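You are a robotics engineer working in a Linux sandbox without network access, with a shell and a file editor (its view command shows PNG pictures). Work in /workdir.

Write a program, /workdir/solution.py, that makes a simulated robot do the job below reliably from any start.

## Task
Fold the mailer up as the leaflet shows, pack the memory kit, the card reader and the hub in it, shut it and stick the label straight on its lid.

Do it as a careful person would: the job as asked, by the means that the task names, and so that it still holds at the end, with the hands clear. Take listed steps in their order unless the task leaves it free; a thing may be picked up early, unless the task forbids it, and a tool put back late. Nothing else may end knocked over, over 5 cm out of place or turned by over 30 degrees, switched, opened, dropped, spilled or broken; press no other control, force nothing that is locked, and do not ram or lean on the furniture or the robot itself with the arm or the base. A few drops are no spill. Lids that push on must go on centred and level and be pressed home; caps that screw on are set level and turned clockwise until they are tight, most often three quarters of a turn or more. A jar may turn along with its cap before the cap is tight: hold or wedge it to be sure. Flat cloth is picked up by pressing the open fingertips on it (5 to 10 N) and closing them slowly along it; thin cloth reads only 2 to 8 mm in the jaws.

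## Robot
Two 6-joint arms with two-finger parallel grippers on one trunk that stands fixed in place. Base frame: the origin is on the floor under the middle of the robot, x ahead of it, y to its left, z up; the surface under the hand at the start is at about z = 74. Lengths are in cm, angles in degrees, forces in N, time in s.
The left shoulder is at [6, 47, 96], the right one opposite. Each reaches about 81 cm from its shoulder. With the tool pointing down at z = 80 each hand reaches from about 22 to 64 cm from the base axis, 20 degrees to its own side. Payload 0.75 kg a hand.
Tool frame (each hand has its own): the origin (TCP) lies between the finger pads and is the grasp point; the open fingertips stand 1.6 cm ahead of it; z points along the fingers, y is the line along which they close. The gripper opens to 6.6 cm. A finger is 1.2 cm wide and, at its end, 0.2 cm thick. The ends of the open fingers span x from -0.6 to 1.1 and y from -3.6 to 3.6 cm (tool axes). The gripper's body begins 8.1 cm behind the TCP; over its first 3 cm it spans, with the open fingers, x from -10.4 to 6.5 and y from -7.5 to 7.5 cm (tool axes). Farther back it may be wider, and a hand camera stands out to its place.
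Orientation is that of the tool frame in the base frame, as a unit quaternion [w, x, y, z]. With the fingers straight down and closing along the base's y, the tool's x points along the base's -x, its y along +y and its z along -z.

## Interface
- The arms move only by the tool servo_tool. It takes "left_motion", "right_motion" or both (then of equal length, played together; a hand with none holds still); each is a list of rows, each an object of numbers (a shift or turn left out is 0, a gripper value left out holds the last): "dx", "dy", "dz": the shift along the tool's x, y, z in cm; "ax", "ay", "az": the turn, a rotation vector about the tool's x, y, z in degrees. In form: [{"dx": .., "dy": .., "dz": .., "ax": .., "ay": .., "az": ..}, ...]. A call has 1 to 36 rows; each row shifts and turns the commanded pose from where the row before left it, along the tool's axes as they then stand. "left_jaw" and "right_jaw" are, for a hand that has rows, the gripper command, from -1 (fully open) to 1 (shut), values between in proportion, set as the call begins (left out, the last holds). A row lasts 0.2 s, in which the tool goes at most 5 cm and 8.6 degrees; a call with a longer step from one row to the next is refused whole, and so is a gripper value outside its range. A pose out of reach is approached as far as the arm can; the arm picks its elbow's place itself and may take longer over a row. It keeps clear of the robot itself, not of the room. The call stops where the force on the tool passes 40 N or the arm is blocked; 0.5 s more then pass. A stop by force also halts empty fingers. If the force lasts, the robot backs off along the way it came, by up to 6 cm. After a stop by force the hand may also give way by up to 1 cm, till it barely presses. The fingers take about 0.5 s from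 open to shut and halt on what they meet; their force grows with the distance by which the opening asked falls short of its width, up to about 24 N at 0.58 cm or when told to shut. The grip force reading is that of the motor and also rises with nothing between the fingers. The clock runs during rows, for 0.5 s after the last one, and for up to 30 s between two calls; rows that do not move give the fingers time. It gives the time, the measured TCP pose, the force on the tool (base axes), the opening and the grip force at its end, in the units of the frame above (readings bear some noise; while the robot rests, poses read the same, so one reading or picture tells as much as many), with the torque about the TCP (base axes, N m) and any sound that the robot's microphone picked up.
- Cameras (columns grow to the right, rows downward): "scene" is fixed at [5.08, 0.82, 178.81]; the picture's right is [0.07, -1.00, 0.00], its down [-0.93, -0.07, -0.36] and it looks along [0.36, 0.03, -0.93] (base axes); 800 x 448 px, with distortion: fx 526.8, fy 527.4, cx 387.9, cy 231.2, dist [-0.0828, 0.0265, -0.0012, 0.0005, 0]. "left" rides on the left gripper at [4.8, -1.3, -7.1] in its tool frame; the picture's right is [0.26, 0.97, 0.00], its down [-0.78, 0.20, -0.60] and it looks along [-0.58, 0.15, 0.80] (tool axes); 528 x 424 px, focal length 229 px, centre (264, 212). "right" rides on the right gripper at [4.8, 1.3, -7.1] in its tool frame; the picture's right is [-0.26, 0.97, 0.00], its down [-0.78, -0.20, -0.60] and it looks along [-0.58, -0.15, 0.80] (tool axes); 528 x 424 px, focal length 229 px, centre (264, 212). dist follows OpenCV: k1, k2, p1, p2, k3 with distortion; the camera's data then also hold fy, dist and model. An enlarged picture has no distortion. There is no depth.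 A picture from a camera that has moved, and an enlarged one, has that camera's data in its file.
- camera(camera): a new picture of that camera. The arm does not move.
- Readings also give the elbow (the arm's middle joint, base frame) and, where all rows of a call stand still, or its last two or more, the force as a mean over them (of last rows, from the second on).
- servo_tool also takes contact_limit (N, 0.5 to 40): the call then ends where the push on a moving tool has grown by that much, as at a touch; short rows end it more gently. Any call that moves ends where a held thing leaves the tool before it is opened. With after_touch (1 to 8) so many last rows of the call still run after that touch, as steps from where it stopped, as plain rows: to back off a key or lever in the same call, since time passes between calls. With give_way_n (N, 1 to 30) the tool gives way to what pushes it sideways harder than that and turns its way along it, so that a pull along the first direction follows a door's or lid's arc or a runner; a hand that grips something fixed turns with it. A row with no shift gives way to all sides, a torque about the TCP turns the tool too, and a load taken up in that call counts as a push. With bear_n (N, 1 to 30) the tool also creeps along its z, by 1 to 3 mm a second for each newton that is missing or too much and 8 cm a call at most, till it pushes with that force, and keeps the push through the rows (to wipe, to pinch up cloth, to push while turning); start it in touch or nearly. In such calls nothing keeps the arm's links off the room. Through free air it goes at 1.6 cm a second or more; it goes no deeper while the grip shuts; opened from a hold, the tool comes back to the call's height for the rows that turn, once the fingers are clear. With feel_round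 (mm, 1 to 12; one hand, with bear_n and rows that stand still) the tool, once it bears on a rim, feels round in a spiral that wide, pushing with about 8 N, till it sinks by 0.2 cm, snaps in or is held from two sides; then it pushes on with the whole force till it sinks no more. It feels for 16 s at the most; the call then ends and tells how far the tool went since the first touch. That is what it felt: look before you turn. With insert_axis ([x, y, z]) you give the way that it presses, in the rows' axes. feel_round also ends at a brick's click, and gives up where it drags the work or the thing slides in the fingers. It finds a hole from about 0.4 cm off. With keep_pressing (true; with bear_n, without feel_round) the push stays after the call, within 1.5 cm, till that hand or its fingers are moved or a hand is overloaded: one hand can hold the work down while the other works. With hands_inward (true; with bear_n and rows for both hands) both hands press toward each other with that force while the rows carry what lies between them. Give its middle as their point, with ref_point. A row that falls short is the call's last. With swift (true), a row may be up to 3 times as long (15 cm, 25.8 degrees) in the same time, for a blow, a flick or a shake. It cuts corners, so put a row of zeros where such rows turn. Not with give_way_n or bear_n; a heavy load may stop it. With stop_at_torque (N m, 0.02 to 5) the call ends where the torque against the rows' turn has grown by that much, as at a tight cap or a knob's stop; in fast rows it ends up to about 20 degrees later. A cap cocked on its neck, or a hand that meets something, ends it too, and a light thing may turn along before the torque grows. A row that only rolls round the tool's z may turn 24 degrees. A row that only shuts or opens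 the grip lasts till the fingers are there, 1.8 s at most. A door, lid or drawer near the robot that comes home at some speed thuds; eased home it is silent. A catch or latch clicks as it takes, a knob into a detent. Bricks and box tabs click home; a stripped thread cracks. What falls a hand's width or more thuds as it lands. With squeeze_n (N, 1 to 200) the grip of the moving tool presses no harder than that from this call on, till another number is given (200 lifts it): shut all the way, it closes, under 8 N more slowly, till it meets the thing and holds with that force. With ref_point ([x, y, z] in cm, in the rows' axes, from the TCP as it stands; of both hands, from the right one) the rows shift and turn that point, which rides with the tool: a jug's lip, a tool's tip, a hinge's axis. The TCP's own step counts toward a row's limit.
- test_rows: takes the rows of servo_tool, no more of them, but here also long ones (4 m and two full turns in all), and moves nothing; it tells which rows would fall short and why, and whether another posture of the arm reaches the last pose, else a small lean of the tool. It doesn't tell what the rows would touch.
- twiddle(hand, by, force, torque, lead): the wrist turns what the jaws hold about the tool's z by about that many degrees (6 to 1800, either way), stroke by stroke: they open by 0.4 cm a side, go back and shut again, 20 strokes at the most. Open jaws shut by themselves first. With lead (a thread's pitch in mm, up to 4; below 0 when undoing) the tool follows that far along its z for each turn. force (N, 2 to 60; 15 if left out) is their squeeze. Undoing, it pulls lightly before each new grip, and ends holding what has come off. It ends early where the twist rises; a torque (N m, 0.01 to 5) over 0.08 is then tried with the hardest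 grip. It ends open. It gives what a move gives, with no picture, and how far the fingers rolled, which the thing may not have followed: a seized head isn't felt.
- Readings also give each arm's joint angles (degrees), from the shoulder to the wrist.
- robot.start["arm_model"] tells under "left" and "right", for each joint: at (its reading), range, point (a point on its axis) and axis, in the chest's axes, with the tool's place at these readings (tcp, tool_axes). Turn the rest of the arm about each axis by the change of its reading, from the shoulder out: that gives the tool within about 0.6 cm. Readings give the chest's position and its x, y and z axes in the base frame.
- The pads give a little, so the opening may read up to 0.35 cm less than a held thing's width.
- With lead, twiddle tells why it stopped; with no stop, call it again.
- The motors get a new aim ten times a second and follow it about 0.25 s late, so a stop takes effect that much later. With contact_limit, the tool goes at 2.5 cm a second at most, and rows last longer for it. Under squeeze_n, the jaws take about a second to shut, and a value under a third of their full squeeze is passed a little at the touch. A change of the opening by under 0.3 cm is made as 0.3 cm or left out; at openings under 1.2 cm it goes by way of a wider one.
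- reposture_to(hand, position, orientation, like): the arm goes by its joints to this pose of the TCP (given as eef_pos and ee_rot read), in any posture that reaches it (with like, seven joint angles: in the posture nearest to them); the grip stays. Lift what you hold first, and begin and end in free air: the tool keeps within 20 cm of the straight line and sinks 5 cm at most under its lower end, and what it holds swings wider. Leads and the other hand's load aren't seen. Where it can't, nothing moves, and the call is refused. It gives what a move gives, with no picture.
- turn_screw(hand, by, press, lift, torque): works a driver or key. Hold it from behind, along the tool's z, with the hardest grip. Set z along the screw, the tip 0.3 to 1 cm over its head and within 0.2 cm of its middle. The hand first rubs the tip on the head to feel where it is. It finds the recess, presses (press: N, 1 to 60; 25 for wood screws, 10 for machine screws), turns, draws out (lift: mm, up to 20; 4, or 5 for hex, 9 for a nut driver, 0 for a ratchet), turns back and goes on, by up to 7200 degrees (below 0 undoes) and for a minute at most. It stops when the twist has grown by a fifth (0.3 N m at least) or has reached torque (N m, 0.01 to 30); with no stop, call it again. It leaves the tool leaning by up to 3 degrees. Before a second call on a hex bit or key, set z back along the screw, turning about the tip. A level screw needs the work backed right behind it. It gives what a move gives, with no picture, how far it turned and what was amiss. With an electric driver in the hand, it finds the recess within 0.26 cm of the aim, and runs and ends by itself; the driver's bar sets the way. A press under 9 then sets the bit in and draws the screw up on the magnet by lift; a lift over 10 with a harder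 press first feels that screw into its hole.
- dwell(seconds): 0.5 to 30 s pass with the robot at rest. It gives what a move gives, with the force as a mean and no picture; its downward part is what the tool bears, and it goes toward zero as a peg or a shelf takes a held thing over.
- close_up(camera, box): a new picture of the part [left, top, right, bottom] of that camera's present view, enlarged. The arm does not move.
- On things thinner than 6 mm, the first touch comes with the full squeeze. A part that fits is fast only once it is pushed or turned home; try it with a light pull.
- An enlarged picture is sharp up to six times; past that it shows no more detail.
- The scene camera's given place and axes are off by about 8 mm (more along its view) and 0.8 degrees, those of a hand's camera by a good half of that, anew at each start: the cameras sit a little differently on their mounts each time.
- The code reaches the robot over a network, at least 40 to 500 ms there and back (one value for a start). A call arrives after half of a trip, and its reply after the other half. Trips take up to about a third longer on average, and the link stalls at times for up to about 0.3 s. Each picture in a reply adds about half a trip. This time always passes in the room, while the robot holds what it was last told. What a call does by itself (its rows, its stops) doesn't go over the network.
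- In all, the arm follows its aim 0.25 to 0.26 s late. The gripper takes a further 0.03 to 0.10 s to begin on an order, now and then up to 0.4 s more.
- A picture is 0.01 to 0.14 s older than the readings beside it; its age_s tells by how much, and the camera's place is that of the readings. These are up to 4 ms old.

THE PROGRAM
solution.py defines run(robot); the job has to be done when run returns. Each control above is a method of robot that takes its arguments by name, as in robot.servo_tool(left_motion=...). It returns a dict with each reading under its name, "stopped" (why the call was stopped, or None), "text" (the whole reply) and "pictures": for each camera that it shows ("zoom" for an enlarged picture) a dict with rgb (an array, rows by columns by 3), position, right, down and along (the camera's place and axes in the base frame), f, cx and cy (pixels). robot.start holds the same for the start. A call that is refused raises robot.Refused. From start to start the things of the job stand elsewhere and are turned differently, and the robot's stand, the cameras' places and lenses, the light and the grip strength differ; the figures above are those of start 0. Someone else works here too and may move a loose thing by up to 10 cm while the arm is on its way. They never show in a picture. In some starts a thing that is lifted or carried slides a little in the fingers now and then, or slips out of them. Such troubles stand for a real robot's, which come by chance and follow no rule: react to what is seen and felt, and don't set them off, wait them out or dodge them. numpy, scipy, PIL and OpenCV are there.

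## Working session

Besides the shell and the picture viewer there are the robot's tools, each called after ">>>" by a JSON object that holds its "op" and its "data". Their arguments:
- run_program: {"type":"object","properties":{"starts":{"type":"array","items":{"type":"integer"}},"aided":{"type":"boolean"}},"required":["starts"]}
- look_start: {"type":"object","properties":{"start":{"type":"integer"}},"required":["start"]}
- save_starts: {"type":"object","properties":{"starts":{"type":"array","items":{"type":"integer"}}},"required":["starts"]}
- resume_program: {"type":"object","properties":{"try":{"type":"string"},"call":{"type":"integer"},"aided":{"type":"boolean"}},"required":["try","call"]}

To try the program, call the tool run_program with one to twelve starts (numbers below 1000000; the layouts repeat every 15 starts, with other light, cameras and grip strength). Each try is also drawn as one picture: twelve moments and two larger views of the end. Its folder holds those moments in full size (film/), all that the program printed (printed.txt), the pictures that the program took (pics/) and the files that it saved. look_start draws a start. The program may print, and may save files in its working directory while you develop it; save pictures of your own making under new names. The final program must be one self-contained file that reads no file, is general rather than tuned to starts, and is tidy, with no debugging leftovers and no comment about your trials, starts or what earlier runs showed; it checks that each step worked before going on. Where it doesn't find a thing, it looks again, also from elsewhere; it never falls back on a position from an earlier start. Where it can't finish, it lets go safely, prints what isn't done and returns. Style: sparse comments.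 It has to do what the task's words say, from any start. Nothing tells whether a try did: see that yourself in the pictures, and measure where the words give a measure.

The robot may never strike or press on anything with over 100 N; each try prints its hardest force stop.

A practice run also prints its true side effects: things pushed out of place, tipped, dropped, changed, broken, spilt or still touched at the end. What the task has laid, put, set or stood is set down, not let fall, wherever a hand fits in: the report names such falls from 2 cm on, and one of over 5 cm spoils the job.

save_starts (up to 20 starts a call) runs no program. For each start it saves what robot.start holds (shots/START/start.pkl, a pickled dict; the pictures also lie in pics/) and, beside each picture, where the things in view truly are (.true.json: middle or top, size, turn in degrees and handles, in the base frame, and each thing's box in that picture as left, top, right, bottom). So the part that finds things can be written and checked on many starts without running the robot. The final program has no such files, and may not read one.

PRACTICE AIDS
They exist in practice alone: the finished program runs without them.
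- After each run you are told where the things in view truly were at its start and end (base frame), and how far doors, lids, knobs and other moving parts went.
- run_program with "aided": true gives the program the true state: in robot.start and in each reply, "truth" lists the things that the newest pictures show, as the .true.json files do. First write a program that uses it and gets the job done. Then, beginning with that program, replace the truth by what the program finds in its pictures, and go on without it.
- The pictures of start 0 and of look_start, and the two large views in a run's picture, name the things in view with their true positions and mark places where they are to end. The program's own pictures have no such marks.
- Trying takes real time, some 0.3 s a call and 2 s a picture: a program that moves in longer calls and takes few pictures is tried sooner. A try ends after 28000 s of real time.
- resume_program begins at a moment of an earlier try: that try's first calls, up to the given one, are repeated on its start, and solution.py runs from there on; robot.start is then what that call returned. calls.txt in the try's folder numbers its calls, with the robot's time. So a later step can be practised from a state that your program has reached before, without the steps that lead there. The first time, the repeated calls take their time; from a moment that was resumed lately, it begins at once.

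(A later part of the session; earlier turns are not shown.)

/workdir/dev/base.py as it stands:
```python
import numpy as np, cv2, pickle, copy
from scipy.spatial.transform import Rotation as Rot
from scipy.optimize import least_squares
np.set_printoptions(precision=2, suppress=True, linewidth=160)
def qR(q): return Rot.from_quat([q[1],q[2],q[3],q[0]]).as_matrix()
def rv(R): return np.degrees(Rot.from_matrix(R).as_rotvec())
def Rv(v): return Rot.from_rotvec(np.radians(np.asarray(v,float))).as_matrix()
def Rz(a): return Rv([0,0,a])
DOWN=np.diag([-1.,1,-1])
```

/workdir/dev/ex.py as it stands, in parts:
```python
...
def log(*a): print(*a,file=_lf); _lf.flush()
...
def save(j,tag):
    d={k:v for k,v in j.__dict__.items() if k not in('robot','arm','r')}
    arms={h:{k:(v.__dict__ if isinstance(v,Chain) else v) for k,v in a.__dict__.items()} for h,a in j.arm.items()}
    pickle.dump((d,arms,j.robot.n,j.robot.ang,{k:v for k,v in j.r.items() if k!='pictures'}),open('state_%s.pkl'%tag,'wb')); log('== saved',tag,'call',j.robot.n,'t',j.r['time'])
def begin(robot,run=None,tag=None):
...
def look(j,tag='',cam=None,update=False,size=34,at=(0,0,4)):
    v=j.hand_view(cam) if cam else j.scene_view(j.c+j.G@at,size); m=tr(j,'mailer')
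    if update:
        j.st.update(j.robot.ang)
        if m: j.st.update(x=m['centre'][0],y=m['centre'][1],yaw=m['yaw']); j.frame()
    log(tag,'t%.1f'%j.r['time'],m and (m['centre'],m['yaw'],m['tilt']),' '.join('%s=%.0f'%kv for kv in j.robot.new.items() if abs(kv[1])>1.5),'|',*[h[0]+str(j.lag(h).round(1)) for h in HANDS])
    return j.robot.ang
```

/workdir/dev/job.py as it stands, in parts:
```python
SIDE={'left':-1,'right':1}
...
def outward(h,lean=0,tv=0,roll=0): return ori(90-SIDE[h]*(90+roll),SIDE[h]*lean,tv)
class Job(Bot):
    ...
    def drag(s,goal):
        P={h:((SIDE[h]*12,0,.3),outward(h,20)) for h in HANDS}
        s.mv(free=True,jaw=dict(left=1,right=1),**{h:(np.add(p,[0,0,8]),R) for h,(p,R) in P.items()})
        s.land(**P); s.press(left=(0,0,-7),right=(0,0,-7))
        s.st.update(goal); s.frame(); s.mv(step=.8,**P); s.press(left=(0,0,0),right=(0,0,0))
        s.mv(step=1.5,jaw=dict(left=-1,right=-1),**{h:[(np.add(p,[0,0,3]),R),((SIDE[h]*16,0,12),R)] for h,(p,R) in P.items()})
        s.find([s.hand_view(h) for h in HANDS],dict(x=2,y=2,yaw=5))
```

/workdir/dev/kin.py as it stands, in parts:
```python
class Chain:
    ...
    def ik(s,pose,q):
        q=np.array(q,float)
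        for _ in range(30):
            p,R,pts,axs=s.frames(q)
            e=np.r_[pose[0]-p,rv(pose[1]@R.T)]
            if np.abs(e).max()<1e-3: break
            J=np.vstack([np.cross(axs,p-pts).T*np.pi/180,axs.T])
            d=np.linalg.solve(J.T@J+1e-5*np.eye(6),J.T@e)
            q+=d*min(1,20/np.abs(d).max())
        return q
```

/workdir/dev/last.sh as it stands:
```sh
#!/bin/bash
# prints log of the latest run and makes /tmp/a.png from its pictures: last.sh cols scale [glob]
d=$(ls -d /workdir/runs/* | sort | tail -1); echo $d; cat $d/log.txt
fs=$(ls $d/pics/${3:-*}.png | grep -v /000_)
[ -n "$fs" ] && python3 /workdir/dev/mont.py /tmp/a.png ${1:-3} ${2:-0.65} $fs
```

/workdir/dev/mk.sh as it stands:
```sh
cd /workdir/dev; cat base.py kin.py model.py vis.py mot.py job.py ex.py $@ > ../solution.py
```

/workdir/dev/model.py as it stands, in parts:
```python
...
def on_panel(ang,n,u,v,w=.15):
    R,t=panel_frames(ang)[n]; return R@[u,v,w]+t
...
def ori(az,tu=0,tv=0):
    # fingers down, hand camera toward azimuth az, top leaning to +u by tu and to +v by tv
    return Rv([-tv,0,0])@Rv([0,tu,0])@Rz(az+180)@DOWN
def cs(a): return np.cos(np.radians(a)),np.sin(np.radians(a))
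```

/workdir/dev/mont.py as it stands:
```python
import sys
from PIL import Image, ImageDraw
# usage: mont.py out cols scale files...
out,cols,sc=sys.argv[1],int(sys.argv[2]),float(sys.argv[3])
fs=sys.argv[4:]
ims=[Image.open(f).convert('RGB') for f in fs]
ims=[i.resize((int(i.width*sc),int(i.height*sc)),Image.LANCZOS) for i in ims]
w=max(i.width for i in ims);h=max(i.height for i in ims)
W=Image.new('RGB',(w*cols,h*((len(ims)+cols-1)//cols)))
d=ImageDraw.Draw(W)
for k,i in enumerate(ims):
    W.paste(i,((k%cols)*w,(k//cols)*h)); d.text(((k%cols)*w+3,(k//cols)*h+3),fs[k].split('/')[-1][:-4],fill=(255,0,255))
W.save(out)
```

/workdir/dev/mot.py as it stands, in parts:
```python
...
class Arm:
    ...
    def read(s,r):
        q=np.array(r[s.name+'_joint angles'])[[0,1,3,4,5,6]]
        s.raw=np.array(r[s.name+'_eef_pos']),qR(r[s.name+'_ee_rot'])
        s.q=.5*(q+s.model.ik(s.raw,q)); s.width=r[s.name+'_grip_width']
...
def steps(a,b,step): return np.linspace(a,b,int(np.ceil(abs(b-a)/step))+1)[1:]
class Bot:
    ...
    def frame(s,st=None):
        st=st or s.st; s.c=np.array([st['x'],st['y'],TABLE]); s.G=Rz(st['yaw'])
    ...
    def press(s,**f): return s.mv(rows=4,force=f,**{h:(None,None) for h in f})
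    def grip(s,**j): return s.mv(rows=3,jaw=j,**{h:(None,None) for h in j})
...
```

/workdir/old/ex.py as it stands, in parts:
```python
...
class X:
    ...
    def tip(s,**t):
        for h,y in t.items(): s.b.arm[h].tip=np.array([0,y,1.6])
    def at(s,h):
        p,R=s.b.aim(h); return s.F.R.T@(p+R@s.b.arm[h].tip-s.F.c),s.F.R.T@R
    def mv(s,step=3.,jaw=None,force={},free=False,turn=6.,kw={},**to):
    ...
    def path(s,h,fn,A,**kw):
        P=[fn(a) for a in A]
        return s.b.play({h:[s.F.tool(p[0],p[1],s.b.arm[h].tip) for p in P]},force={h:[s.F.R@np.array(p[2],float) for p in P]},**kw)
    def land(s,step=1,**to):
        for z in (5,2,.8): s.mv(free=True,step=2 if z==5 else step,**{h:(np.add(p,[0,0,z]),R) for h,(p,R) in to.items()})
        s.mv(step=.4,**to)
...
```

```bash
cd /workdir; dev/last.sh 6 0.42; tail -3 $(ls -d runs/* | tail -1)/calls.txt
```

```text
/workdir/runs/019_start3
scene {'x': np.float64(35.751092786711986), 'y': np.float64(12.579479296797876), 'yaw': np.float64(-87.43399677900645)} 0.5913150613842946
cal 16 0.28 [ 35.42  11.58 -87.15]
cal 16 0.28 [ 35.42  11.59 -87.15]
cal 16 0.27 [ 35.41  11.58 -87.15]
left [-0.1  -0.12  0.11 -0.84  0.07  0.45  0.7   0.11 -0.12  0.84 -0.37 -1.36 -0.04 -0.07 -0.15]
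right [-0.67  0.25 -0.48  2.21  0.08 -2.98 -0.23 -0.02  0.54  0.31  0.06 -0.47  0.05  0.08 -0.16]
scene fix [0.18 0.48 0.12 0.35 0.38 0.07] 257 330
cal t30.2 ([35.4, 11.3, 74.1], -87.0, 0)  | l[-0.1  0.1 -0. ] r[ 0.1  0.  -0.1]
find {'x': np.float64(36.9), 'y': np.float64(6.4), 'yaw': np.float64(-90.2)} 473 605
drag t48.3 ([36.8, 6.2, 74.2], -90.0, 0)  | l[-0.1 -0.1 -0.1] r[ 0.   0.1 -0.4]
== saved flat call 39 t 48.3
37 48.6 s camera
38 49.0 s camera
39 49.4 s close_up
```

View /tmp/a.png

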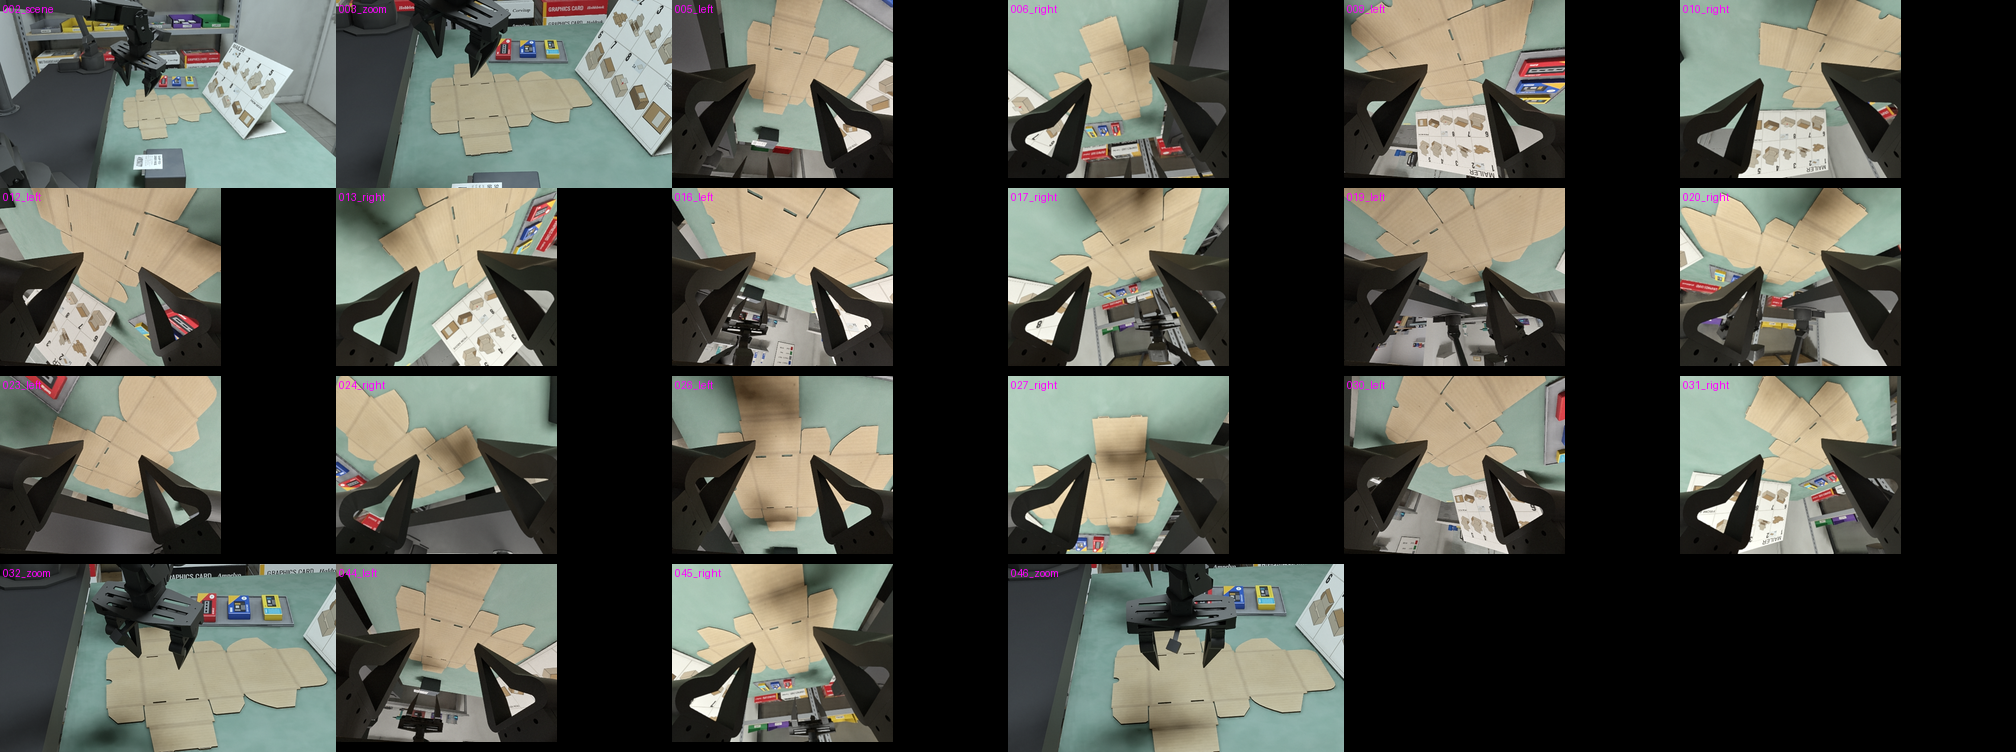

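```bash
cd /workdir
cat > dev/e8.py <<'E'
def run(robot):
    j=begin(robot,'019','flat'); h,o='left','right'; sd=SIDE[h]
    j.tip(**{h:-sd*3.3,o:0})
    def f(a):
        c,s=cs(a); tv=np.interp(a,[0,30,90,175],[8,0,0,15]); F=np.interp(a,[0,30,60],[4,4,0])
        R=Rz(-sd*np.degrees(np.arctan(.35*max(c,0))))@outward(h,np.interp(a,[10,50],[0,25]),tv)
        if a<=90: pt=np.array([sd*10.8,5.41+15.*c,.15+15.*s])-[0,0,np.interp(a,[0,50,90],[.2,.3,4.3])]
        else: pt=np.array([sd*10.8,5.41+10.7*c,.15+10.7*s])+.15*np.array([0,s,-c])
        return pt,R,(-sd*.33*F,-F*c,-F*s)
    p,R,F=f(0); pre=p+[sd*.4,1.2,0]; H=((-sd*2,-2,.3),outward(o,35))
    j.mv(free=True,jaw={o:1},**{h:(pre+[0,0,8],R),o:(np.add(H[0],[0,0,8]),H[1])})
    j.land(**{h:(pre,R),o:H}); j.press(**{o:(0,0,-15)}); look(j,'down',h)
    j.mv(step=.3,force={h:F},**{h:(p,R)}); look(j,'touch',h)
    for a0,a1 in ((0,12),(12,40),(40,90)):
        j.path(steps(a0,a1,1.5 if a0==0 else 3),**{h:f}); A=look(j,'back %d'%a1)
        if A.get('back',0)<a1*.4: return
    save(j,'b90')
    j.path(steps(90,50,5),**{h:f}); j.mv(**{h:(j.at(h)[0]+[sd*6,2,-1],None)}); look(j,'rest'); save(j,'b1')
E
sh dev/mk.sh e8.py
```

```text
(no output)
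```

>>> {"op": "resume_program", "data": {"try": "runs/019_start3", "call": 39, "aided": true}}

```text
start 3: the program ran to its end; ended at 66 s after 12 calls; force stops 0; side effects: post mailer is still touched; picture: runs/020_start3/film.png
truly, at the start (base frame, cm): mailer middle [35.4, 11.3, 74.1], turned -87.0 degrees; memory kit middle [45.4, 42.0, 75.2], turned 82.0 degrees; mailer inside top [35.8, 11.3, 74.3], turned -87.0 degrees; card reader middle [52.9, 40.9, 75.2], turned 82.0 degrees; hub middle [60.5, 39.9, 75.2], turned 82.0 degrees; label middle [32.9, -32.3, 81.5], turned -95.0 degrees; mailer right outer wall middle [35.9, -1.3, 74.1], turned to -0.0 degrees (shut 90.0, open 0.0); mailer right wall top middle [36.1, -4.8, 74.1], turned to 0.0 degrees (shut 90.0, open 0.0); mailer right inner wall middle [36.2, -8.4, 74.1], turned to 0.0 degrees (shut 90.0, open 0.0); mailer right front ear middle [27.4, -0.4, 74.1], turned to -0.0 degrees (shut 90.0, open 0.0); mailer right back ear middle [44.4, 0.3, 74.1], turned to 0.0 degrees (shut 90.0, open 0.0); mailer left inner wall middle [34.5, 31.0, 74.1], turned to 0.0 degrees (shut 90.0, open 0.0); mailer left wall top middle [34.6, 27.5, 74.1], turned to 0.0 degrees (shut 90.0, open 0.0); order tray middle [52.9, 40.9, 74.4], turned 82.0 degrees; mailer left back ear middle [43.3, 23.1, 74.1], turned to 0.0 degrees (shut 90.0, open 0.0); mailer front wall middle [26.7, 10.9, 74.1], turned to 0.0 degrees (shut 90.0, open 0.0)
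truly, at the end (base frame, cm): mailer middle [36.5, 6.4, 74.1], turned -89.0 degrees; memory kit middle [45.4, 42.0, 75.2], turned 82.0 degrees; card reader middle [52.9, 40.9, 75.2], turned 82.0 degrees; hub middle [60.5, 39.9, 75.2], turned 82.0 degrees; label middle [32.9, -32.3, 81.5], turned -95.0 degrees; mailer left lid wing middle [51.0, 17.2, 80.1], turned to 15.1 degrees (shut 90.0, open 0.0); mailer front wall middle [27.9, 6.2, 74.2], turned to 0.0 degrees (shut 90.0, open 0.0); mailer right outer wall middle [36.8, -6.2, 74.2], turned to 0.0 degrees (shut 90.0, open 0.0); mailer left back ear middle [44.7, 18.0, 74.9], turned to 0.0 degrees (shut 90.0, open 0.0); mailer back wall middle [45.1, 6.6, 75.0], turned to 14.5 degrees (shut 90.0, open 0.0); mailer right front ear middle [28.3, -5.2, 74.2], turned to 0.0 degrees (shut 90.0, open 0.0); mailer lid middle [51.7, 6.7, 79.7], turned to 33.7 degrees (shut 90.0, open 0.0); mailer tuck flap middle [57.1, 6.9, 85.7], turned to 0.0 degrees (shut 90.0, open 0.0); mailer right back ear middle [45.2, -4.8, 74.9], turned to 0.0 degrees (shut 90.0, open 0.0); mailer right wall top middle [36.9, -9.8, 74.2], turned to 0.1 degrees (shut 90.0, open 0.0); mailer left outer wall middle [36.2, 19.0, 74.2], turned to 0.0 degrees (shut 90.0, open 0.0)
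truly, parts that move: mailer right outer wall turns from 90 (shut) to 0 (open) degrees: -0 at the start, -0 to -0 on the way, 0 at the end; mailer right wall top turns from 90 (shut) to 0 (open) degrees: 0 at the start, 0 to 0.1 on the way, 0.1 at the end; mailer right inner wall turns from 90 (shut) to 0 (open) degrees: 0 at the start, 0 to 0 on the way, 0 at the end; mailer right front ear turns from 90 (shut) to 0 (open) degrees: -0 at the start, -0 to -0 on the way, 0 at the end; mailer right back ear turns from 90 (shut) to 0 (open) degrees: 0 at the start, 0 to 0 on the way, 0 at the end; mailer left inner wall turns from 90 (shut) to 0 (open) degrees: 0 at the start, 0 to 0 on the way, -0 at the end; mailer left wall top turns from 90 (shut) to 0 (open) degrees: 0 at the start, 0 to 0.2 on the way, 0.2 at the end; mailer left back ear turns from 90 (shut) to 0 (open) degrees: 0 at the start, 0 to 0 on the way, 0 at the end
```

```bash
cd /workdir; dev/last.sh 3 0.6
```

```text
/workdir/runs/020_start3
  SHORT left [55.76 16.29 83.99] [ 29.67  72.1    9.69   6.99 103.33 -40.65]
down t57.7 ([36.9, 6.3, 74.1], -91.0, 0)  | l[-0.3 -0.3  0.3] r[-0.3  0.   0.2]
touch t59.8 ([36.8, 6.3, 74.1], -90.0, 0)  | l[-0.8  0.1  0. ] r[-0.3 -0.1  0.2]
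back 12 t62.5 ([36.5, 6.4, 74.1], -89.0, 0) wingL=3 lid=5 back=5 | l[-1.3 -0.2 -0.8] r[-0.3 -0.2  0.2]
back 40 t65.6 ([36.5, 6.4, 74.1], -89.0, 0) wingL=15 back=15 lid=34 | l[-1.1 -0.5 -0.9] r[-0.3 -0.2  0.2]
```

View /tmp/a.png

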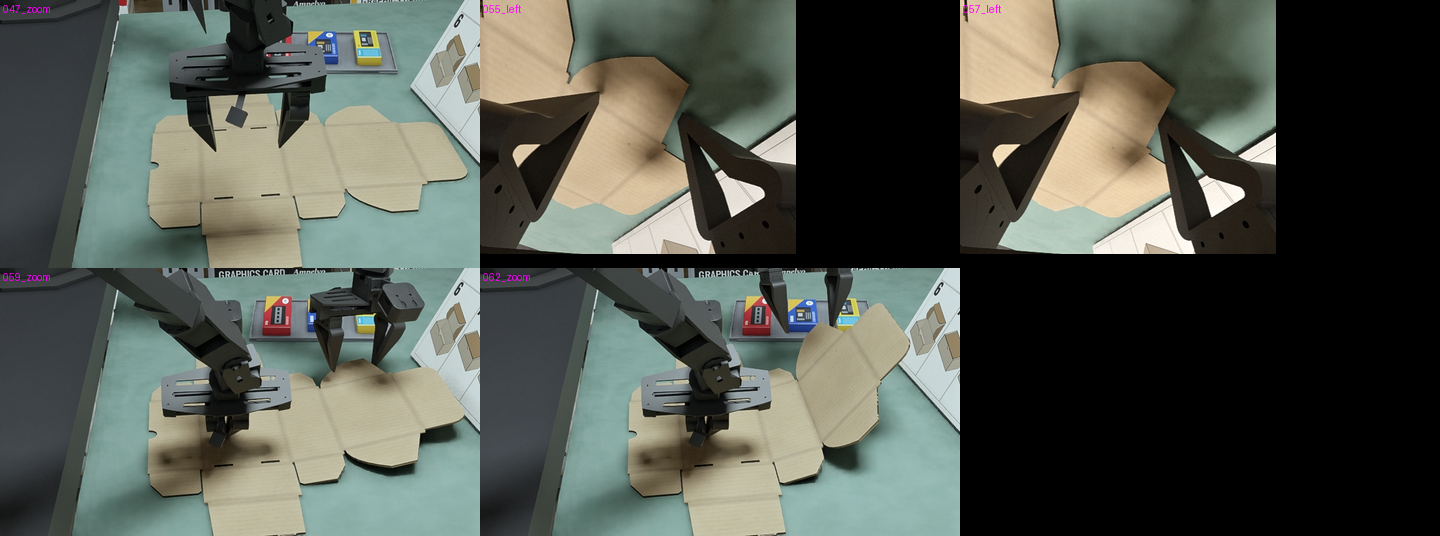

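```bash
cd /workdir; cat > dev/e8.py <<'E'
def run(robot):
    j=begin(robot,'019','flat'); h,o='left','right'; sd=SIDE[h]
    j.tip(**{h:-sd*3.3,o:0})
    def f(a):
        c,s=cs(a); tv=np.interp(a,[0,30],[8,0]); F=np.interp(a,[0,40,70],[4,4,0])
        R=Rz(-sd*np.degrees(np.arctan(.35*max(c,0))))@outward(h,np.interp(a,[10,60],[0,25]),tv)
        al=min(a/2,12); pt=on_panel(dict(back=al,lid=a-al),'lid',sd*np.interp(a,[60,90],[10.2,8.3]),20.6)-[0,0,np.interp(a,[0,60,90],[.2,.4,4])]
        return pt,R,(-sd*.33*F,-F*c,-F*s)
    p,R,F=f(0); pre=p+[sd*.4,1.2,0]; H=((-sd*3,-4,.5),ori(-90,-sd*35,-10))
    j.mv(free=True,jaw={o:1},**{h:(pre+[0,0,5],R),o:(np.add(H[0],[0,0,8]),H[1])})
    j.land(**{h:(pre,R),o:H}); j.press(**{o:(0,0,-15)})
    j.mv(step=.3,force={h:F},**{h:(p,R)}); look(j,'touch',h)
    for a0,a1 in ((0,12),(12,60),(60,90)):
        j.path(steps(a0,a1,1.5 if a0==0 else 3),**{h:f}); A=look(j,'lid %d'%a1)
        if A.get('lid',0)<a1*.2: return
    save(j,'l90')
    p,R=j.at(h); j.tip(**{h:0})
    for w in (5,3.5,2,0): j.mv(jaw={h:1-w/3.3},rows=2,**{h:(p+[0,-w/2-.15,0],R)})
    look(j,'pinched'); log(j.arm[h].width); save(j,'pinch')
    def g(a):
        la=np.interp(a,[12,60,170],[90,90,110])
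        return on_panel(dict(back=a,lid=la-a),'lid',sd*8.3,16.6),outward(h,25,90-la),(0,0,0)
    for a0,a1 in ((12,50),(50,90),(90,115),(115,140),(140,170)):
        j.path(steps(a0,a1,4),**{h:g}); A=look(j,'back %d'%a1)
    save(j,'b170')
    j.path(steps(170,90,5),**{h:g}); j.grip(**{h:-1}); j.mv(**{h:(j.at(h)[0]+[sd*9,0,3],None)}); look(j,'rest'); save(j,'b1')
E
sh dev/mk.sh e8.py
```

```text
(no output)
```

>>> {"op": "resume_program", "data": {"try": "runs/019_start3", "call": 39, "aided": true}}

```text
start 3: the program ran to its end; ended at 64 s after 9 calls; force stops 0; side effects: post mailer is still touched; picture: runs/021_start3/film.png
truly, at the start (base frame, cm): mailer middle [35.4, 11.3, 74.1], turned -87.0 degrees; memory kit middle [45.4, 42.0, 75.2], turned 82.0 degrees; mailer inside top [35.8, 11.3, 74.3], turned -87.0 degrees; card reader middle [52.9, 40.9, 75.2], turned 82.0 degrees; hub middle [60.5, 39.9, 75.2], turned 82.0 degrees; label middle [32.9, -32.3, 81.5], turned -95.0 degrees; mailer right outer wall middle [35.9, -1.3, 74.1], turned to -0.0 degrees (shut 90.0, open 0.0); mailer right wall top middle [36.1, -4.8, 74.1], turned to 0.0 degrees (shut 90.0, open 0.0); mailer right inner wall middle [36.2, -8.4, 74.1], turned to 0.0 degrees (shut 90.0, open 0.0); mailer right front ear middle [27.4, -0.4, 74.1], turned to -0.0 degrees (shut 90.0, open 0.0); mailer right back ear middle [44.4, 0.3, 74.1], turned to 0.0 degrees (shut 90.0, open 0.0); mailer left inner wall middle [34.5, 31.0, 74.1], turned to 0.0 degrees (shut 90.0, open 0.0); mailer left wall top middle [34.6, 27.5, 74.1], turned to 0.0 degrees (shut 90.0, open 0.0); order tray middle [52.9, 40.9, 74.4], turned 82.0 degrees; mailer left back ear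 middle [43.3, 23.1, 74.1], turned to 0.0 degrees (shut 90.0, open 0.0); mailer front wall middle [26.7, 10.9, 74.1], turned to 0.0 degrees (shut 90.0, open 0.0)
truly, at the end (base frame, cm): mailer middle [36.8, 6.2, 74.1], turned -90.0 degrees; memory kit middle [45.4, 42.0, 75.2], turned 82.0 degrees; mailer inside top [37.2, 6.2, 74.3], turned -90.0 degrees; card reader middle [52.9, 40.9, 75.2], turned 82.0 degrees; hub middle [60.5, 39.9, 75.2], turned 82.0 degrees; label middle [32.9, -32.3, 81.5], turned -95.0 degrees; mailer left lid wing middle [54.0, 16.7, 74.2], turned to 0.0 degrees (shut 90.0, open 0.0); mailer front wall middle [28.2, 6.2, 74.2], turned to 0.0 degrees (shut 90.0, open 0.0); mailer right front ear middle [28.2, -5.1, 74.2], turned to 0.0 degrees (shut 90.0, open 0.0); mailer lid middle [53.9, 6.1, 74.1], turned to -0.0 degrees (shut 90.0, open 0.0); mailer left back ear middle [45.4, 17.5, 74.2], turned to 0.0 degrees (shut 90.0, open 0.0); mailer right outer wall middle [36.7, -6.4, 74.1], turned to 0.0 degrees (shut 90.0, open 0.0); mailer back wall middle [45.4, 6.1, 74.2], turned to -0.0 degrees (shut 90.0, open 0.0); mailer right wall top middle [36.7, -10.0, 74.2], turned to 0.1 degrees (shut 90.0, open 0.0); mailer tuck flap middle [62.0, 6.0, 74.1], turned to 0.0 degrees (shut 90.0, open 0.0); mailer right back ear middle [45.2, -5.3, 74.2], turned to 0.0 degrees (shut 90.0, open 0.0)
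truly, parts that move: mailer right outer wall turns from 90 (shut) to 0 (open) degrees: -0 at the start, -0 to -0 on the way, 0 at the end; mailer right wall top turns from 90 (shut) to 0 (open) degrees: 0 at the start, 0 to 0.1 on the way, 0.1 at the end; mailer right inner wall turns from 90 (shut) to 0 (open) degrees: 0 at the start, 0 to 0 on the way, 0 at the end; mailer right front ear turns from 90 (shut) to 0 (open) degrees: -0 at the start, -0 to -0 on the way, 0 at the end; mailer right back ear turns from 90 (shut) to 0 (open) degrees: 0 at the start, 0 to 0 on the way, 0 at the end; mailer left inner wall turns from 90 (shut) to 0 (open) degrees: 0 at the start, 0 to 0 on the way, -0 at the end; mailer left wall top turns from 90 (shut) to 0 (open) degrees: 0 at the start, 0 to 0.2 on the way, 0.2 at the end; mailer left back ear turns from 90 (shut) to 0 (open) degrees: 0 at the start, 0 to 0 on the way, 0 at the end
```

```bash
cd /workdir; dev/last.sh 4 0.5 '*zoom'
```

```text
/workdir/runs/021_start3
  SHORT left [55.94 15.69 80.99] [ 30.07  76.11   7.39   6.94 101.67 -40.44]
  SHORT left [55.72 15.83 80.64] [ 30.07  78.64   2.91   6.98 103.59 -40.23]
  SHORT left [55.94 15.69 79.99] [ 30.07  75.33  10.84   6.9   99.   -40.73]
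  SHORT left [55.94 15.69 77.19] [ 30.07  87.12  -7.64   6.99 105.64 -40.01]
  !! 42 56.1 ['left hand out of reach, approached as far as the arm can: row 2 (row 2: joint 2 at its end (1 is at the shoulder); short by 1.6 cm and 1.0 degrees)']
  SHORT left [55.94 15.69 75.99] [ 30.07  75.16  18.79   6.83  91.27 -41.55]
touch t61.1 ([36.8, 6.2, 74.1], -90.0, 0)  | l[ 1.2 -1.4  0.6] r[ 0.2 -0.3 -0.1]
lid 12 t63.8 ([36.8, 6.2, 74.1], -90.0, 0)  | l[ 1.1 -1.5  0.4] r[ 0.2 -0.3 -0.1]
```

View /tmp/a.png

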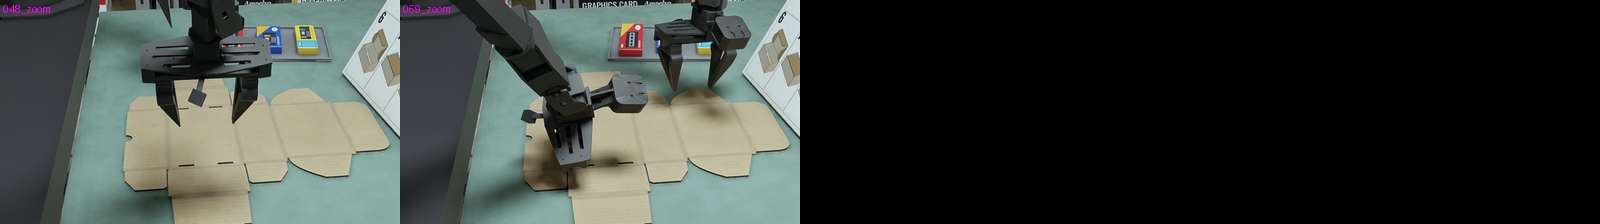

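```bash
cd /workdir; sed -i 's/            q+=d\*min(1,20\/np.abs(d).max())/            q=np.clip(q+d*min(1,20\/np.abs(d).max()),s.range[:,0]+2,s.range[:,1]-2)/' dev/kin.py
sed -i "s/h,o='left','right'; sd=SIDE\[h\]/h,o='left','right'; sd=SIDE[h]; j.drag(dict(x=33,y=6,yaw=-90)); save(j,'flat')/" dev/e8.py; sh dev/mk.sh e8.py
```

```text
(no output)
```

>>> {"op": "resume_program", "data": {"try": "runs/019_start3", "call": 39, "aided": true}}

```text
start 3: the program ran to its end; ended at 82 s after 21 calls; force stops 0; side effects: post mailer is still touched; picture: runs/022_start3/film.png
truly, at the start (base frame, cm): mailer middle [35.4, 11.3, 74.1], turned -87.0 degrees; memory kit middle [45.4, 42.0, 75.2], turned 82.0 degrees; mailer inside top [35.8, 11.3, 74.3], turned -87.0 degrees; card reader middle [52.9, 40.9, 75.2], turned 82.0 degrees; hub middle [60.5, 39.9, 75.2], turned 82.0 degrees; label middle [32.9, -32.3, 81.5], turned -95.0 degrees; mailer right outer wall middle [35.9, -1.3, 74.1], turned to -0.0 degrees (shut 90.0, open 0.0); mailer right wall top middle [36.1, -4.8, 74.1], turned to 0.0 degrees (shut 90.0, open 0.0); mailer right inner wall middle [36.2, -8.4, 74.1], turned to 0.0 degrees (shut 90.0, open 0.0); mailer right front ear middle [27.4, -0.4, 74.1], turned to -0.0 degrees (shut 90.0, open 0.0); mailer right back ear middle [44.4, 0.3, 74.1], turned to 0.0 degrees (shut 90.0, open 0.0); mailer left inner wall middle [34.5, 31.0, 74.1], turned to 0.0 degrees (shut 90.0, open 0.0); mailer left wall top middle [34.6, 27.5, 74.1], turned to 0.0 degrees (shut 90.0, open 0.0); order tray middle [52.9, 40.9, 74.4], turned 82.0 degrees; mailer left back ear middle [43.3, 23.1, 74.1], turned to 0.0 degrees (shut 90.0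, open 0.0); mailer front wall middle [26.7, 10.9, 74.1], turned to 0.0 degrees (shut 90.0, open 0.0)
truly, at the end (base frame, cm): mailer middle [33.8, 6.0, 74.1], turned -89.0 degrees; memory kit middle [45.4, 42.0, 75.2], turned 82.0 degrees; mailer inside top [34.2, 6.0, 74.3], turned -89.0 degrees; card reader middle [52.9, 40.9, 75.2], turned 82.0 degrees; hub middle [60.5, 39.9, 75.2], turned 82.0 degrees; label middle [32.9, -32.3, 81.5], turned -95.0 degrees; mailer front wall middle [25.2, 5.9, 74.2], turned to 0.5 degrees (shut 90.0, open 0.0); mailer right front ear middle [25.5, -5.5, 74.2], turned to 0.0 degrees (shut 90.0, open 0.0); mailer right outer wall middle [34.1, -6.6, 74.2], turned to 0.0 degrees (shut 90.0, open 0.0); mailer left lid wing middle [50.8, 16.9, 74.2], turned to 0.6 degrees (shut 90.0, open 0.0); mailer left back ear middle [42.1, 17.6, 74.2], turned to 0.0 degrees (shut 90.0, open 0.0); mailer right wall top middle [34.1, -10.2, 74.2], turned to 0.1 degrees (shut 90.0, open 0.0); mailer back wall middle [42.5, 6.2, 74.1], turned to -0.0 degrees (shut 90.0, open 0.0); mailer lid middle [51.0, 6.3, 74.2], turned to 0.3 degrees (shut 90.0, open 0.0); mailer right back ear middle [42.6, -5.2, 74.2], turned to 0.0 degrees (shut 90.0, open 0.0); mailer left front ear middle [25.1, 17.2, 74.2], turned to 0.0 degrees (shut 90.0, open 0.0)
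truly, parts that move: mailer right outer wall turns from 90 (shut) to 0 (open) degrees: -0 at the start, -0 to -0 on the way, 0 at the end; mailer right wall top turns from 90 (shut) to 0 (open) degrees: 0 at the start, 0 to 0.1 on the way, 0.1 at the end; mailer right inner wall turns from 90 (shut) to 0 (open) degrees: 0 at the start, 0 to 0 on the way, 0 at the end; mailer right front ear turns from 90 (shut) to 0 (open) degrees: -0 at the start, -0 to -0 on the way, 0 at the end; mailer right back ear turns from 90 (shut) to 0 (open) degrees: 0 at the start, 0 to 0 on the way, 0 at the end; mailer left inner wall turns from 90 (shut) to 0 (open) degrees: 0 at the start, 0 to 0 on the way, -0 at the end; mailer left wall top turns from 90 (shut) to 0 (open) degrees: 0 at the start, 0 to 0.2 on the way, 0.1 at the end; mailer left back ear turns from 90 (shut) to 0 (open) degrees: 0 at the start, 0 to 0 on the way, 0 at the end
```

```bash
cd /workdir; dev/last.sh 4 0.5 '*zoom'
```

```text
/workdir/runs/022_start3
find {'x': np.float64(34.3), 'y': np.float64(6.1), 'yaw': np.float64(-90.2)} 476 606
== saved flat call 49 t 62.5
touch t74.7 ([34.1, 5.9, 74.1], -90.0, 0)  | l[-0.1  0.3  0. ] r[-0.2 -0.1 -0.2]
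lid 12 t77.4 ([34.0, 6.0, 74.2], -90.0, 0) wingL=2 lid=4 back=5 | l[-0.4  0.1 -0.4] r[-0.2 -0.2 -0.2]
lid 60 t81.7 ([33.8, 6.0, 74.1], -89.0, 0)  | l[ 0.3 -0.5 -0.4] r[-0.2 -0.2 -0.2]
```

View /tmp/a.png

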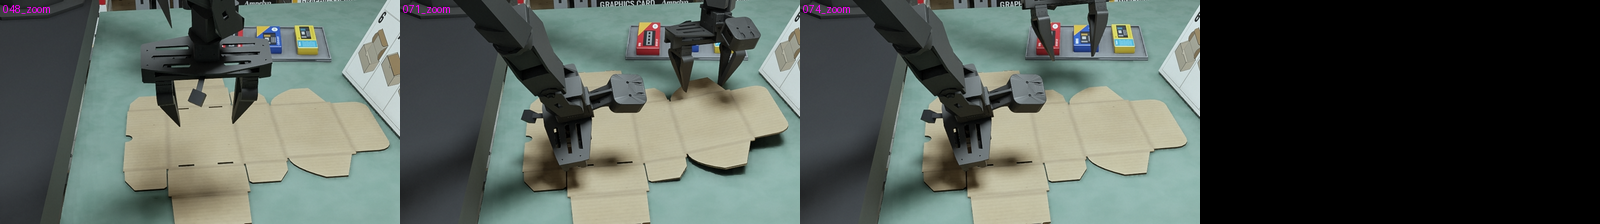

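```bash
cd /workdir; python3 - <<'E'
s=open('dev/e8.py').read()
s=s.replace("j=begin(robot,'019','flat')","j=begin(robot,'022','flat')").replace("; j.drag(dict(x=33,y=6,yaw=-90)); save(j,'flat')","")
s=s.replace("[4,4,0]","[6,5,0]").replace("np.interp(a,[10,60],[0,25])","np.interp(a,[40,85],[0,25])").replace("20.6)","20.5)")
s=s.replace("j.mv(step=.3,force={h:F},**{h:(p,R)}); look(j,'touch',h)","j.mv(step=.3,force={h:F,o:(0,5,-16)},**{h:(p,R),o:(None,None)}); look(j,'touch',h)")
s=s.replace("((0,12),(12,60),(60,90))","((0,45),(45,90))").replace("j.path(steps(a0,a1,1.5 if a0==0 else 3),**{h:f})","j.path(steps(a0,a1,3),**{h:f,o:lambda a:(*H,(0,np.interp(a,[30,70],[5,1]),-16))})")
open('dev/e8.py','w').write(s)
E
sh dev/mk.sh e8.py
```

```text
(no output)
```

>>> {"op": "resume_program", "data": {"try": "runs/022_start3", "call": 49, "aided": true}}

```text
start 3: the program ran to its end; ended at 110 s after 30 calls; force stops 0; side effects: post mailer is still touched; picture: runs/023_start3/film.png
truly, at the start (base frame, cm): mailer middle [35.4, 11.3, 74.1], turned -87.0 degrees; memory kit middle [45.4, 42.0, 75.2], turned 82.0 degrees; mailer inside top [35.8, 11.3, 74.3], turned -87.0 degrees; card reader middle [52.9, 40.9, 75.2], turned 82.0 degrees; hub middle [60.5, 39.9, 75.2], turned 82.0 degrees; label middle [32.9, -32.3, 81.5], turned -95.0 degrees; mailer right outer wall middle [35.9, -1.3, 74.1], turned to -0.0 degrees (shut 90.0, open 0.0); mailer right wall top middle [36.1, -4.8, 74.1], turned to 0.0 degrees (shut 90.0, open 0.0); mailer right inner wall middle [36.2, -8.4, 74.1], turned to 0.0 degrees (shut 90.0, open 0.0); mailer right front ear middle [27.4, -0.4, 74.1], turned to -0.0 degrees (shut 90.0, open 0.0); mailer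 right back ear middle [44.4, 0.3, 74.1], turned to 0.0 degrees (shut 90.0, open 0.0); mailer left inner wall middle [34.5, 31.0, 74.1], turned to 0.0 degrees (shut 90.0, open 0.0); mailer left wall top middle [34.6, 27.5, 74.1], turned to 0.0 degrees (shut 90.0, open 0.0); order tray middle [52.9, 40.9, 74.4], turned 82.0 degrees; mailer left back ear middle [43.3, 23.1, 74.1], turned to 0.0 degrees (shut 90.0, open 0.0); mailer front wall middle [26.7, 10.9, 74.1], turned to 0.0 degrees (shut 90.0, open 0.0)
truly, at the end (base frame, cm): mailer middle [33.8, 6.0, 74.1], turned -89.0 degrees; memory kit middle [45.4, 42.0, 75.2], turned 82.0 degrees; mailer inside top [34.2, 6.0, 74.3], turned -89.0 degrees; card reader middle [52.9, 40.9, 75.2], turned 82.0 degrees; hub middle [60.5, 39.9, 75.2], turned 82.0 degrees; label middle [32.9, -32.3, 81.5], turned -95.0 degrees; mailer front wall middle [25.2, 5.8, 74.2], turned to 0.0 degrees (shut 90.0, open 0.0); mailer right front ear middle [25.6, -5.6, 74.2], turned to 0.0 degrees (shut 90.0, open 0.0); mailer right outer wall middle [34.1, -6.6, 74.2], turned to 0.0 degrees (shut 90.0, open 0.0); mailer right wall top middle [34.2, -10.2, 74.2], turned to 0.1 degrees (shut 90.0, open 0.0); mailer back wall middle [42.5, 6.2, 74.2], turned to 1.1 degrees (shut 90.0, open 0.0); mailer right back ear middle [42.6, -5.2, 74.2], turned to 0.1 degrees (shut 90.0, open 0.0); mailer left front ear middle [25.1, 17.2, 74.2], turned to 0.0 degrees (shut 90.0, open 0.0); mailer right inner wall middle [34.3, -13.7, 74.2], turned to 0.0 degrees (shut 90.0, open 0.0); mailer left outer wall middle [33.6, 18.6, 74.1], turned to -0.0 degrees (shut 90.0, open 0.0); mailer left wall top middle [33.5, 22.2, 74.2], turned to 0.1 degrees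 (shut 90.0, open 0.0)
truly, parts that move: mailer right outer wall turns from 90 (shut) to 0 (open) degrees: -0 at the start, -0 to -0 on the way, 0 at the end; mailer right wall top turns from 90 (shut) to 0 (open) degrees: 0 at the start, 0 to 0.1 on the way, 0.1 at the end; mailer right inner wall turns from 90 (shut) to 0 (open) degrees: 0 at the start, 0 to 0 on the way, 0 at the end; mailer right front ear turns from 90 (shut) to 0 (open) degrees: -0 at the start, -0 to -0 on the way, 0 at the end; mailer right back ear turns from 90 (shut) to 0 (open) degrees: 0 at the start, 0 to 0.1 on the way, 0.1 at the end; mailer left inner wall turns from 90 (shut) to 0 (open) degrees: 0 at the start, 0 to 0 on the way, -0 at the end; mailer left wall top turns from 90 (shut) to 0 (open) degrees: 0 at the start, 0 to 0.2 on the way, 0.1 at the end; mailer left back ear turns from 90 (shut) to 0 (open) degrees: 0 at the start, 0 to 0.1 on the way, 0.1 at the end
```

```bash
cd /workdir; dev/last.sh 4 0.5 '*zoom'
```

```text
/workdir/runs/023_start3
touch t74.5 ([34.1, 5.8, 74.1], -90.0, 0)  | l[-0.1  0.3  0. ] r[-0.2 -0.1 -0.2]
lid 45 t78.6 ([33.8, 5.9, 74.1], -89.0, 0) wingL=5 lid=19 back=16 | l[-0.6  0.6 -0.1] r[-0.3 -0.2 -0.2]
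lid 90 t82.7 ([33.8, 5.9, 74.1], -89.0, 0) wingL=4 lid=63 | l[-2.4  3.6  2. ] r[-0.3 -0.1 -0.1]
== saved l90 call 60 t 82.7
pinched t87.6 ([33.8, 5.9, 74.1], -89.0, 0) lid=62 | l[-2.4  3.8  2. ] r[-0.3 -0.1 -0.1]
0.21
== saved pinch call 65 t 87.6
  !! 66 90.0 ['stopped in row 5 (left hand): the held thing left the tool; the commanded pose is now the measured one']
back 50 t90.0 ([33.8, 6.0, 74.1], -89.0, 0) lid=30 | l[0. 0. 0.] r[-0.3 -0.1 -0.1]
back 90 t93.2 ([33.8, 6.0, 74.1], -89.0, 0)  | l[0.2 0.2 0.5] r[-0.3 -0.1 -0.1]
back 115 t95.6 ([33.8, 6.0, 74.1], -89.0, 0)  | l[0.1 0.1 0.5] r[-0.4 -0.1 -0.1]
back 140 t98.7 ([33.8, 6.0, 74.1], -89.0, 0)  | l[0.1 0.2 0.5] r[-0.4 -0.1 -0.1]
back 170 t101.5 ([33.8, 6.0, 74.1], -89.0, 0)  | l[0.1 0.3 0.5] r[-0.3 -0.1 -0.1]
== saved b170 call 75 t 101.5
rest t109.6 ([33.8, 6.0, 74.1], -89.0, 0)  | l[ 0.3 -0.   0.6] r[-0.3 -0.2 -0.1]
== saved b1 call 79 t 109.6
```

View /tmp/a.png

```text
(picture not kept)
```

```bash
cd /workdir
cat > dev/e9.py <<'E'
def run(robot):
    j=begin(robot,'023','b1'); h,o='left','right'; sd=SIDE[h]
    j.st.update(x=34.0,y=6.1,yaw=-89.3); j.frame()
    j.tip(**{h:-sd*3.3})
    def f(a):
        c,s=cs(a); R=Rz(-sd*np.degrees(np.arctan(.35*max(c,0))))@outward(h,np.interp(a,[40,85],[10,25]),0)
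        al=np.interp(a,[30,90],[0,8]); pt=on_panel(dict(back=al,lid=a-al),'lid',sd*np.interp(a,[60,90],[10.4,8.3]),20.9,0)-[0,0,np.interp(a,[30,65,90],[1.8,2,4.4])]
        return pt,R,(0,0,0)
    p,R,F=f(30); pre=p+[sd*.4,1.5,0]
    j.mv(free=True,**{h:[(pre+[sd*3,-3,10],R),(pre+[0,0,5],R)]}); j.land(**{h:(pre,R)})
    j.mv(step=.5,**{h:(p,R)}); look(j,'touch',h)
    for a0,a1 in ((30,60),(60,90)):
        j.path(steps(a0,a1,3),**{h:f}); A=look(j,'lid %d'%a1)
        if A.get('lid',0)<a1*.6: return
    p,R=j.at(h); j.tip(**{h:0})
    for w in (5,3.5,2,0): j.mv(jaw={h:1-w/3.3},rows=2,**{h:(p+[0,-w/2-.15,0],R)})
    look(j,'pinched'); log(j.arm[h].width); save(j,'pinch')
    def g(a):
        la=np.interp(a,[12,60,170],[90,90,110])
        return on_panel(dict(back=a,lid=la-a),'lid',sd*8.3,16.6),outward(h,25,90-la),(0,0,0)
    for a0,a1 in ((8,50),(50,90),(90,115),(115,140),(140,170)):
        if j.path(steps(a0,a1,4),**{h:g}): return
        A=look(j,'back %d'%a1)
    save(j,'b170')
    j.path(steps(170,90,5),**{h:g}); j.grip(**{h:-1}); j.mv(**{h:(j.at(h)[0]+[sd*9,0,3],None)}); look(j,'rest'); save(j,'b1')
E
sh dev/mk.sh e9.py
```

```text
(no output)
```

>>> {"op": "resume_program", "data": {"try": "runs/023_start3", "call": 79, "aided": true}}

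```text
start 3: the program ran to its end; ended at 125 s after 10 calls; force stops 0; side effects: post mailer is still touched; post mailer left dust is still touched; picture: runs/024_start3/film.png
truly, at the start (base frame, cm): mailer middle [35.4, 11.3, 74.1], turned -87.0 degrees; memory kit middle [45.4, 42.0, 75.2], turned 82.0 degrees; mailer inside top [35.8, 11.3, 74.3], turned -87.0 degrees; card reader middle [52.9, 40.9, 75.2], turned 82.0 degrees; hub middle [60.5, 39.9, 75.2], turned 82.0 degrees; label middle [32.9, -32.3, 81.5], turned -95.0 degrees; mailer right outer wall middle [35.9, -1.3, 74.1], turned to -0.0 degrees (shut 90.0, open 0.0); mailer right wall top middle [36.1, -4.8, 74.1], turned to 0.0 degrees (shut 90.0, open 0.0); mailer right inner wall middle [36.2, -8.4, 74.1], turned to 0.0 degrees (shut 90.0, open 0.0); mailer right front ear middle [27.4, -0.4, 74.1], turned to -0.0 degrees (shut 90.0, open 0.0); mailer right back ear middle [44.4, 0.3, 74.1], turned to 0.0 degrees (shut 90.0, open 0.0); mailer left inner wall middle [34.5, 31.0, 74.1], turned to 0.0 degrees (shut 90.0, open 0.0); mailer left wall top middle [34.6, 27.5, 74.1], turned to 0.0 degrees (shut 90.0, open 0.0); order tray middle [52.9, 40.9, 74.4], turned 82.0 degrees; mailer left back ear middle [43.3, 23.1, 74.1], turned to 0.0 degrees (shut 90.0, open 0.0); mailer front wall middle [26.7, 10.9, 74.1], turned to 0.0 degrees (shut 90.0, open 0.0)
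truly, at the end (base frame, cm): mailer middle [28.9, 3.6, 74.2], turned -85.0 degrees; memory kit middle [45.4, 42.0, 75.2], turned 82.0 degrees; mailer inside top [29.3, 3.6, 74.3], turned -85.0 degrees; card reader middle [52.9, 40.9, 75.2], turned 82.0 degrees; hub middle [60.5, 39.9, 75.2], turned 82.0 degrees; label middle [32.9, -32.3, 81.5], turned -95.0 degrees; mailer left lid wing middle [43.1, 15.5, 78.9], turned to 1.0 degrees (shut 90.0, open 0.0); mailer back wall middle [37.5, 4.4, 74.5], turned to 6.0 degrees (shut 90.0, open 0.0); mailer left back ear middle [36.4, 15.7, 74.5], turned to 0.1 degrees (shut 90.0, open 0.0); mailer front wall middle [20.4, 2.8, 74.2], turned to 1.0 degrees (shut 90.0, open 0.0); mailer lid middle [44.1, 5.0, 78.9], turned to 44.3 degrees (shut 90.0, open 0.0); mailer right outer wall middle [30.1, -8.9, 74.2], turned to 0.0 degrees (shut 90.0, open 0.0); mailer right back ear middle [38.4, -7.0, 74.5], turned to 0.1 degrees (shut 90.0, open 0.0); mailer tuck flap middle [49.2, 5.5, 85.2], turned to 0.0 degrees (shut 90.0, open 0.0); mailer right front ear middle [21.5, -8.5, 74.2], turned to 0.0 degrees (shut 90.0, open 0.0); mailer left outer wall middle [27.8, 16.2, 74.2], turned to 0.0 degrees (shut 90.0, open 0.0)
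truly, parts that move: mailer right outer wall turns from 90 (shut) to 0 (open) degrees: -0 at the start, -0 to -0 on the way, 0 at the end; mailer right wall top turns from 90 (shut) to 0 (open) degrees: 0 at the start, 0 to 0.1 on the way, 0.1 at the end; mailer right inner wall turns from 90 (shut) to 0 (open) degrees: 0 at the start, 0 to 0 on the way, 0 at the end; mailer right front ear turns from 90 (shut) to 0 (open) degrees: -0 at the start, -0 to -0 on the way, 0 at the end; mailer right back ear turns from 90 (shut) to 0 (open) degrees: 0 at the start, 0 to 0.1 on the way, 0.1 at the end; mailer left inner wall turns from 90 (shut) to 0 (open) degrees: 0 at the start, 0 to 0 on the way, -0 at the end; mailer left wall top turns from 90 (shut) to 0 (open) degrees: 0 at the start, 0 to 0.1 on the way, 0.1 at the end; mailer left back ear turns from 90 (shut) to 0 (open) degrees: 0 at the start, 0 to 0.1 on the way, 0.1 at the end
```

```bash
cd /workdir; dev/last.sh 4 0.5 '*zoom'
```

```text
/workdir/runs/024_start3
touch t117.8 ([33.8, 6.0, 74.1], -89.0, 0) lid=30 | l[-0.  -0.2 -0.5] r[-0.3 -0.1 -0.1]
lid 60 t120.9 ([33.6, 6.1, 74.3], -87.0, 1) lid=45 back=6 | l[-0.3  0.2 -0.3] r[-0.3 -0.2 -0.1]
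lid 90 t124.0 ([28.9, 3.6, 74.2], -85.0, 0) back=6 lid=44 | l[-0.3  0.1 -0.2] r[-0.3 -0.2 -0.1]
```

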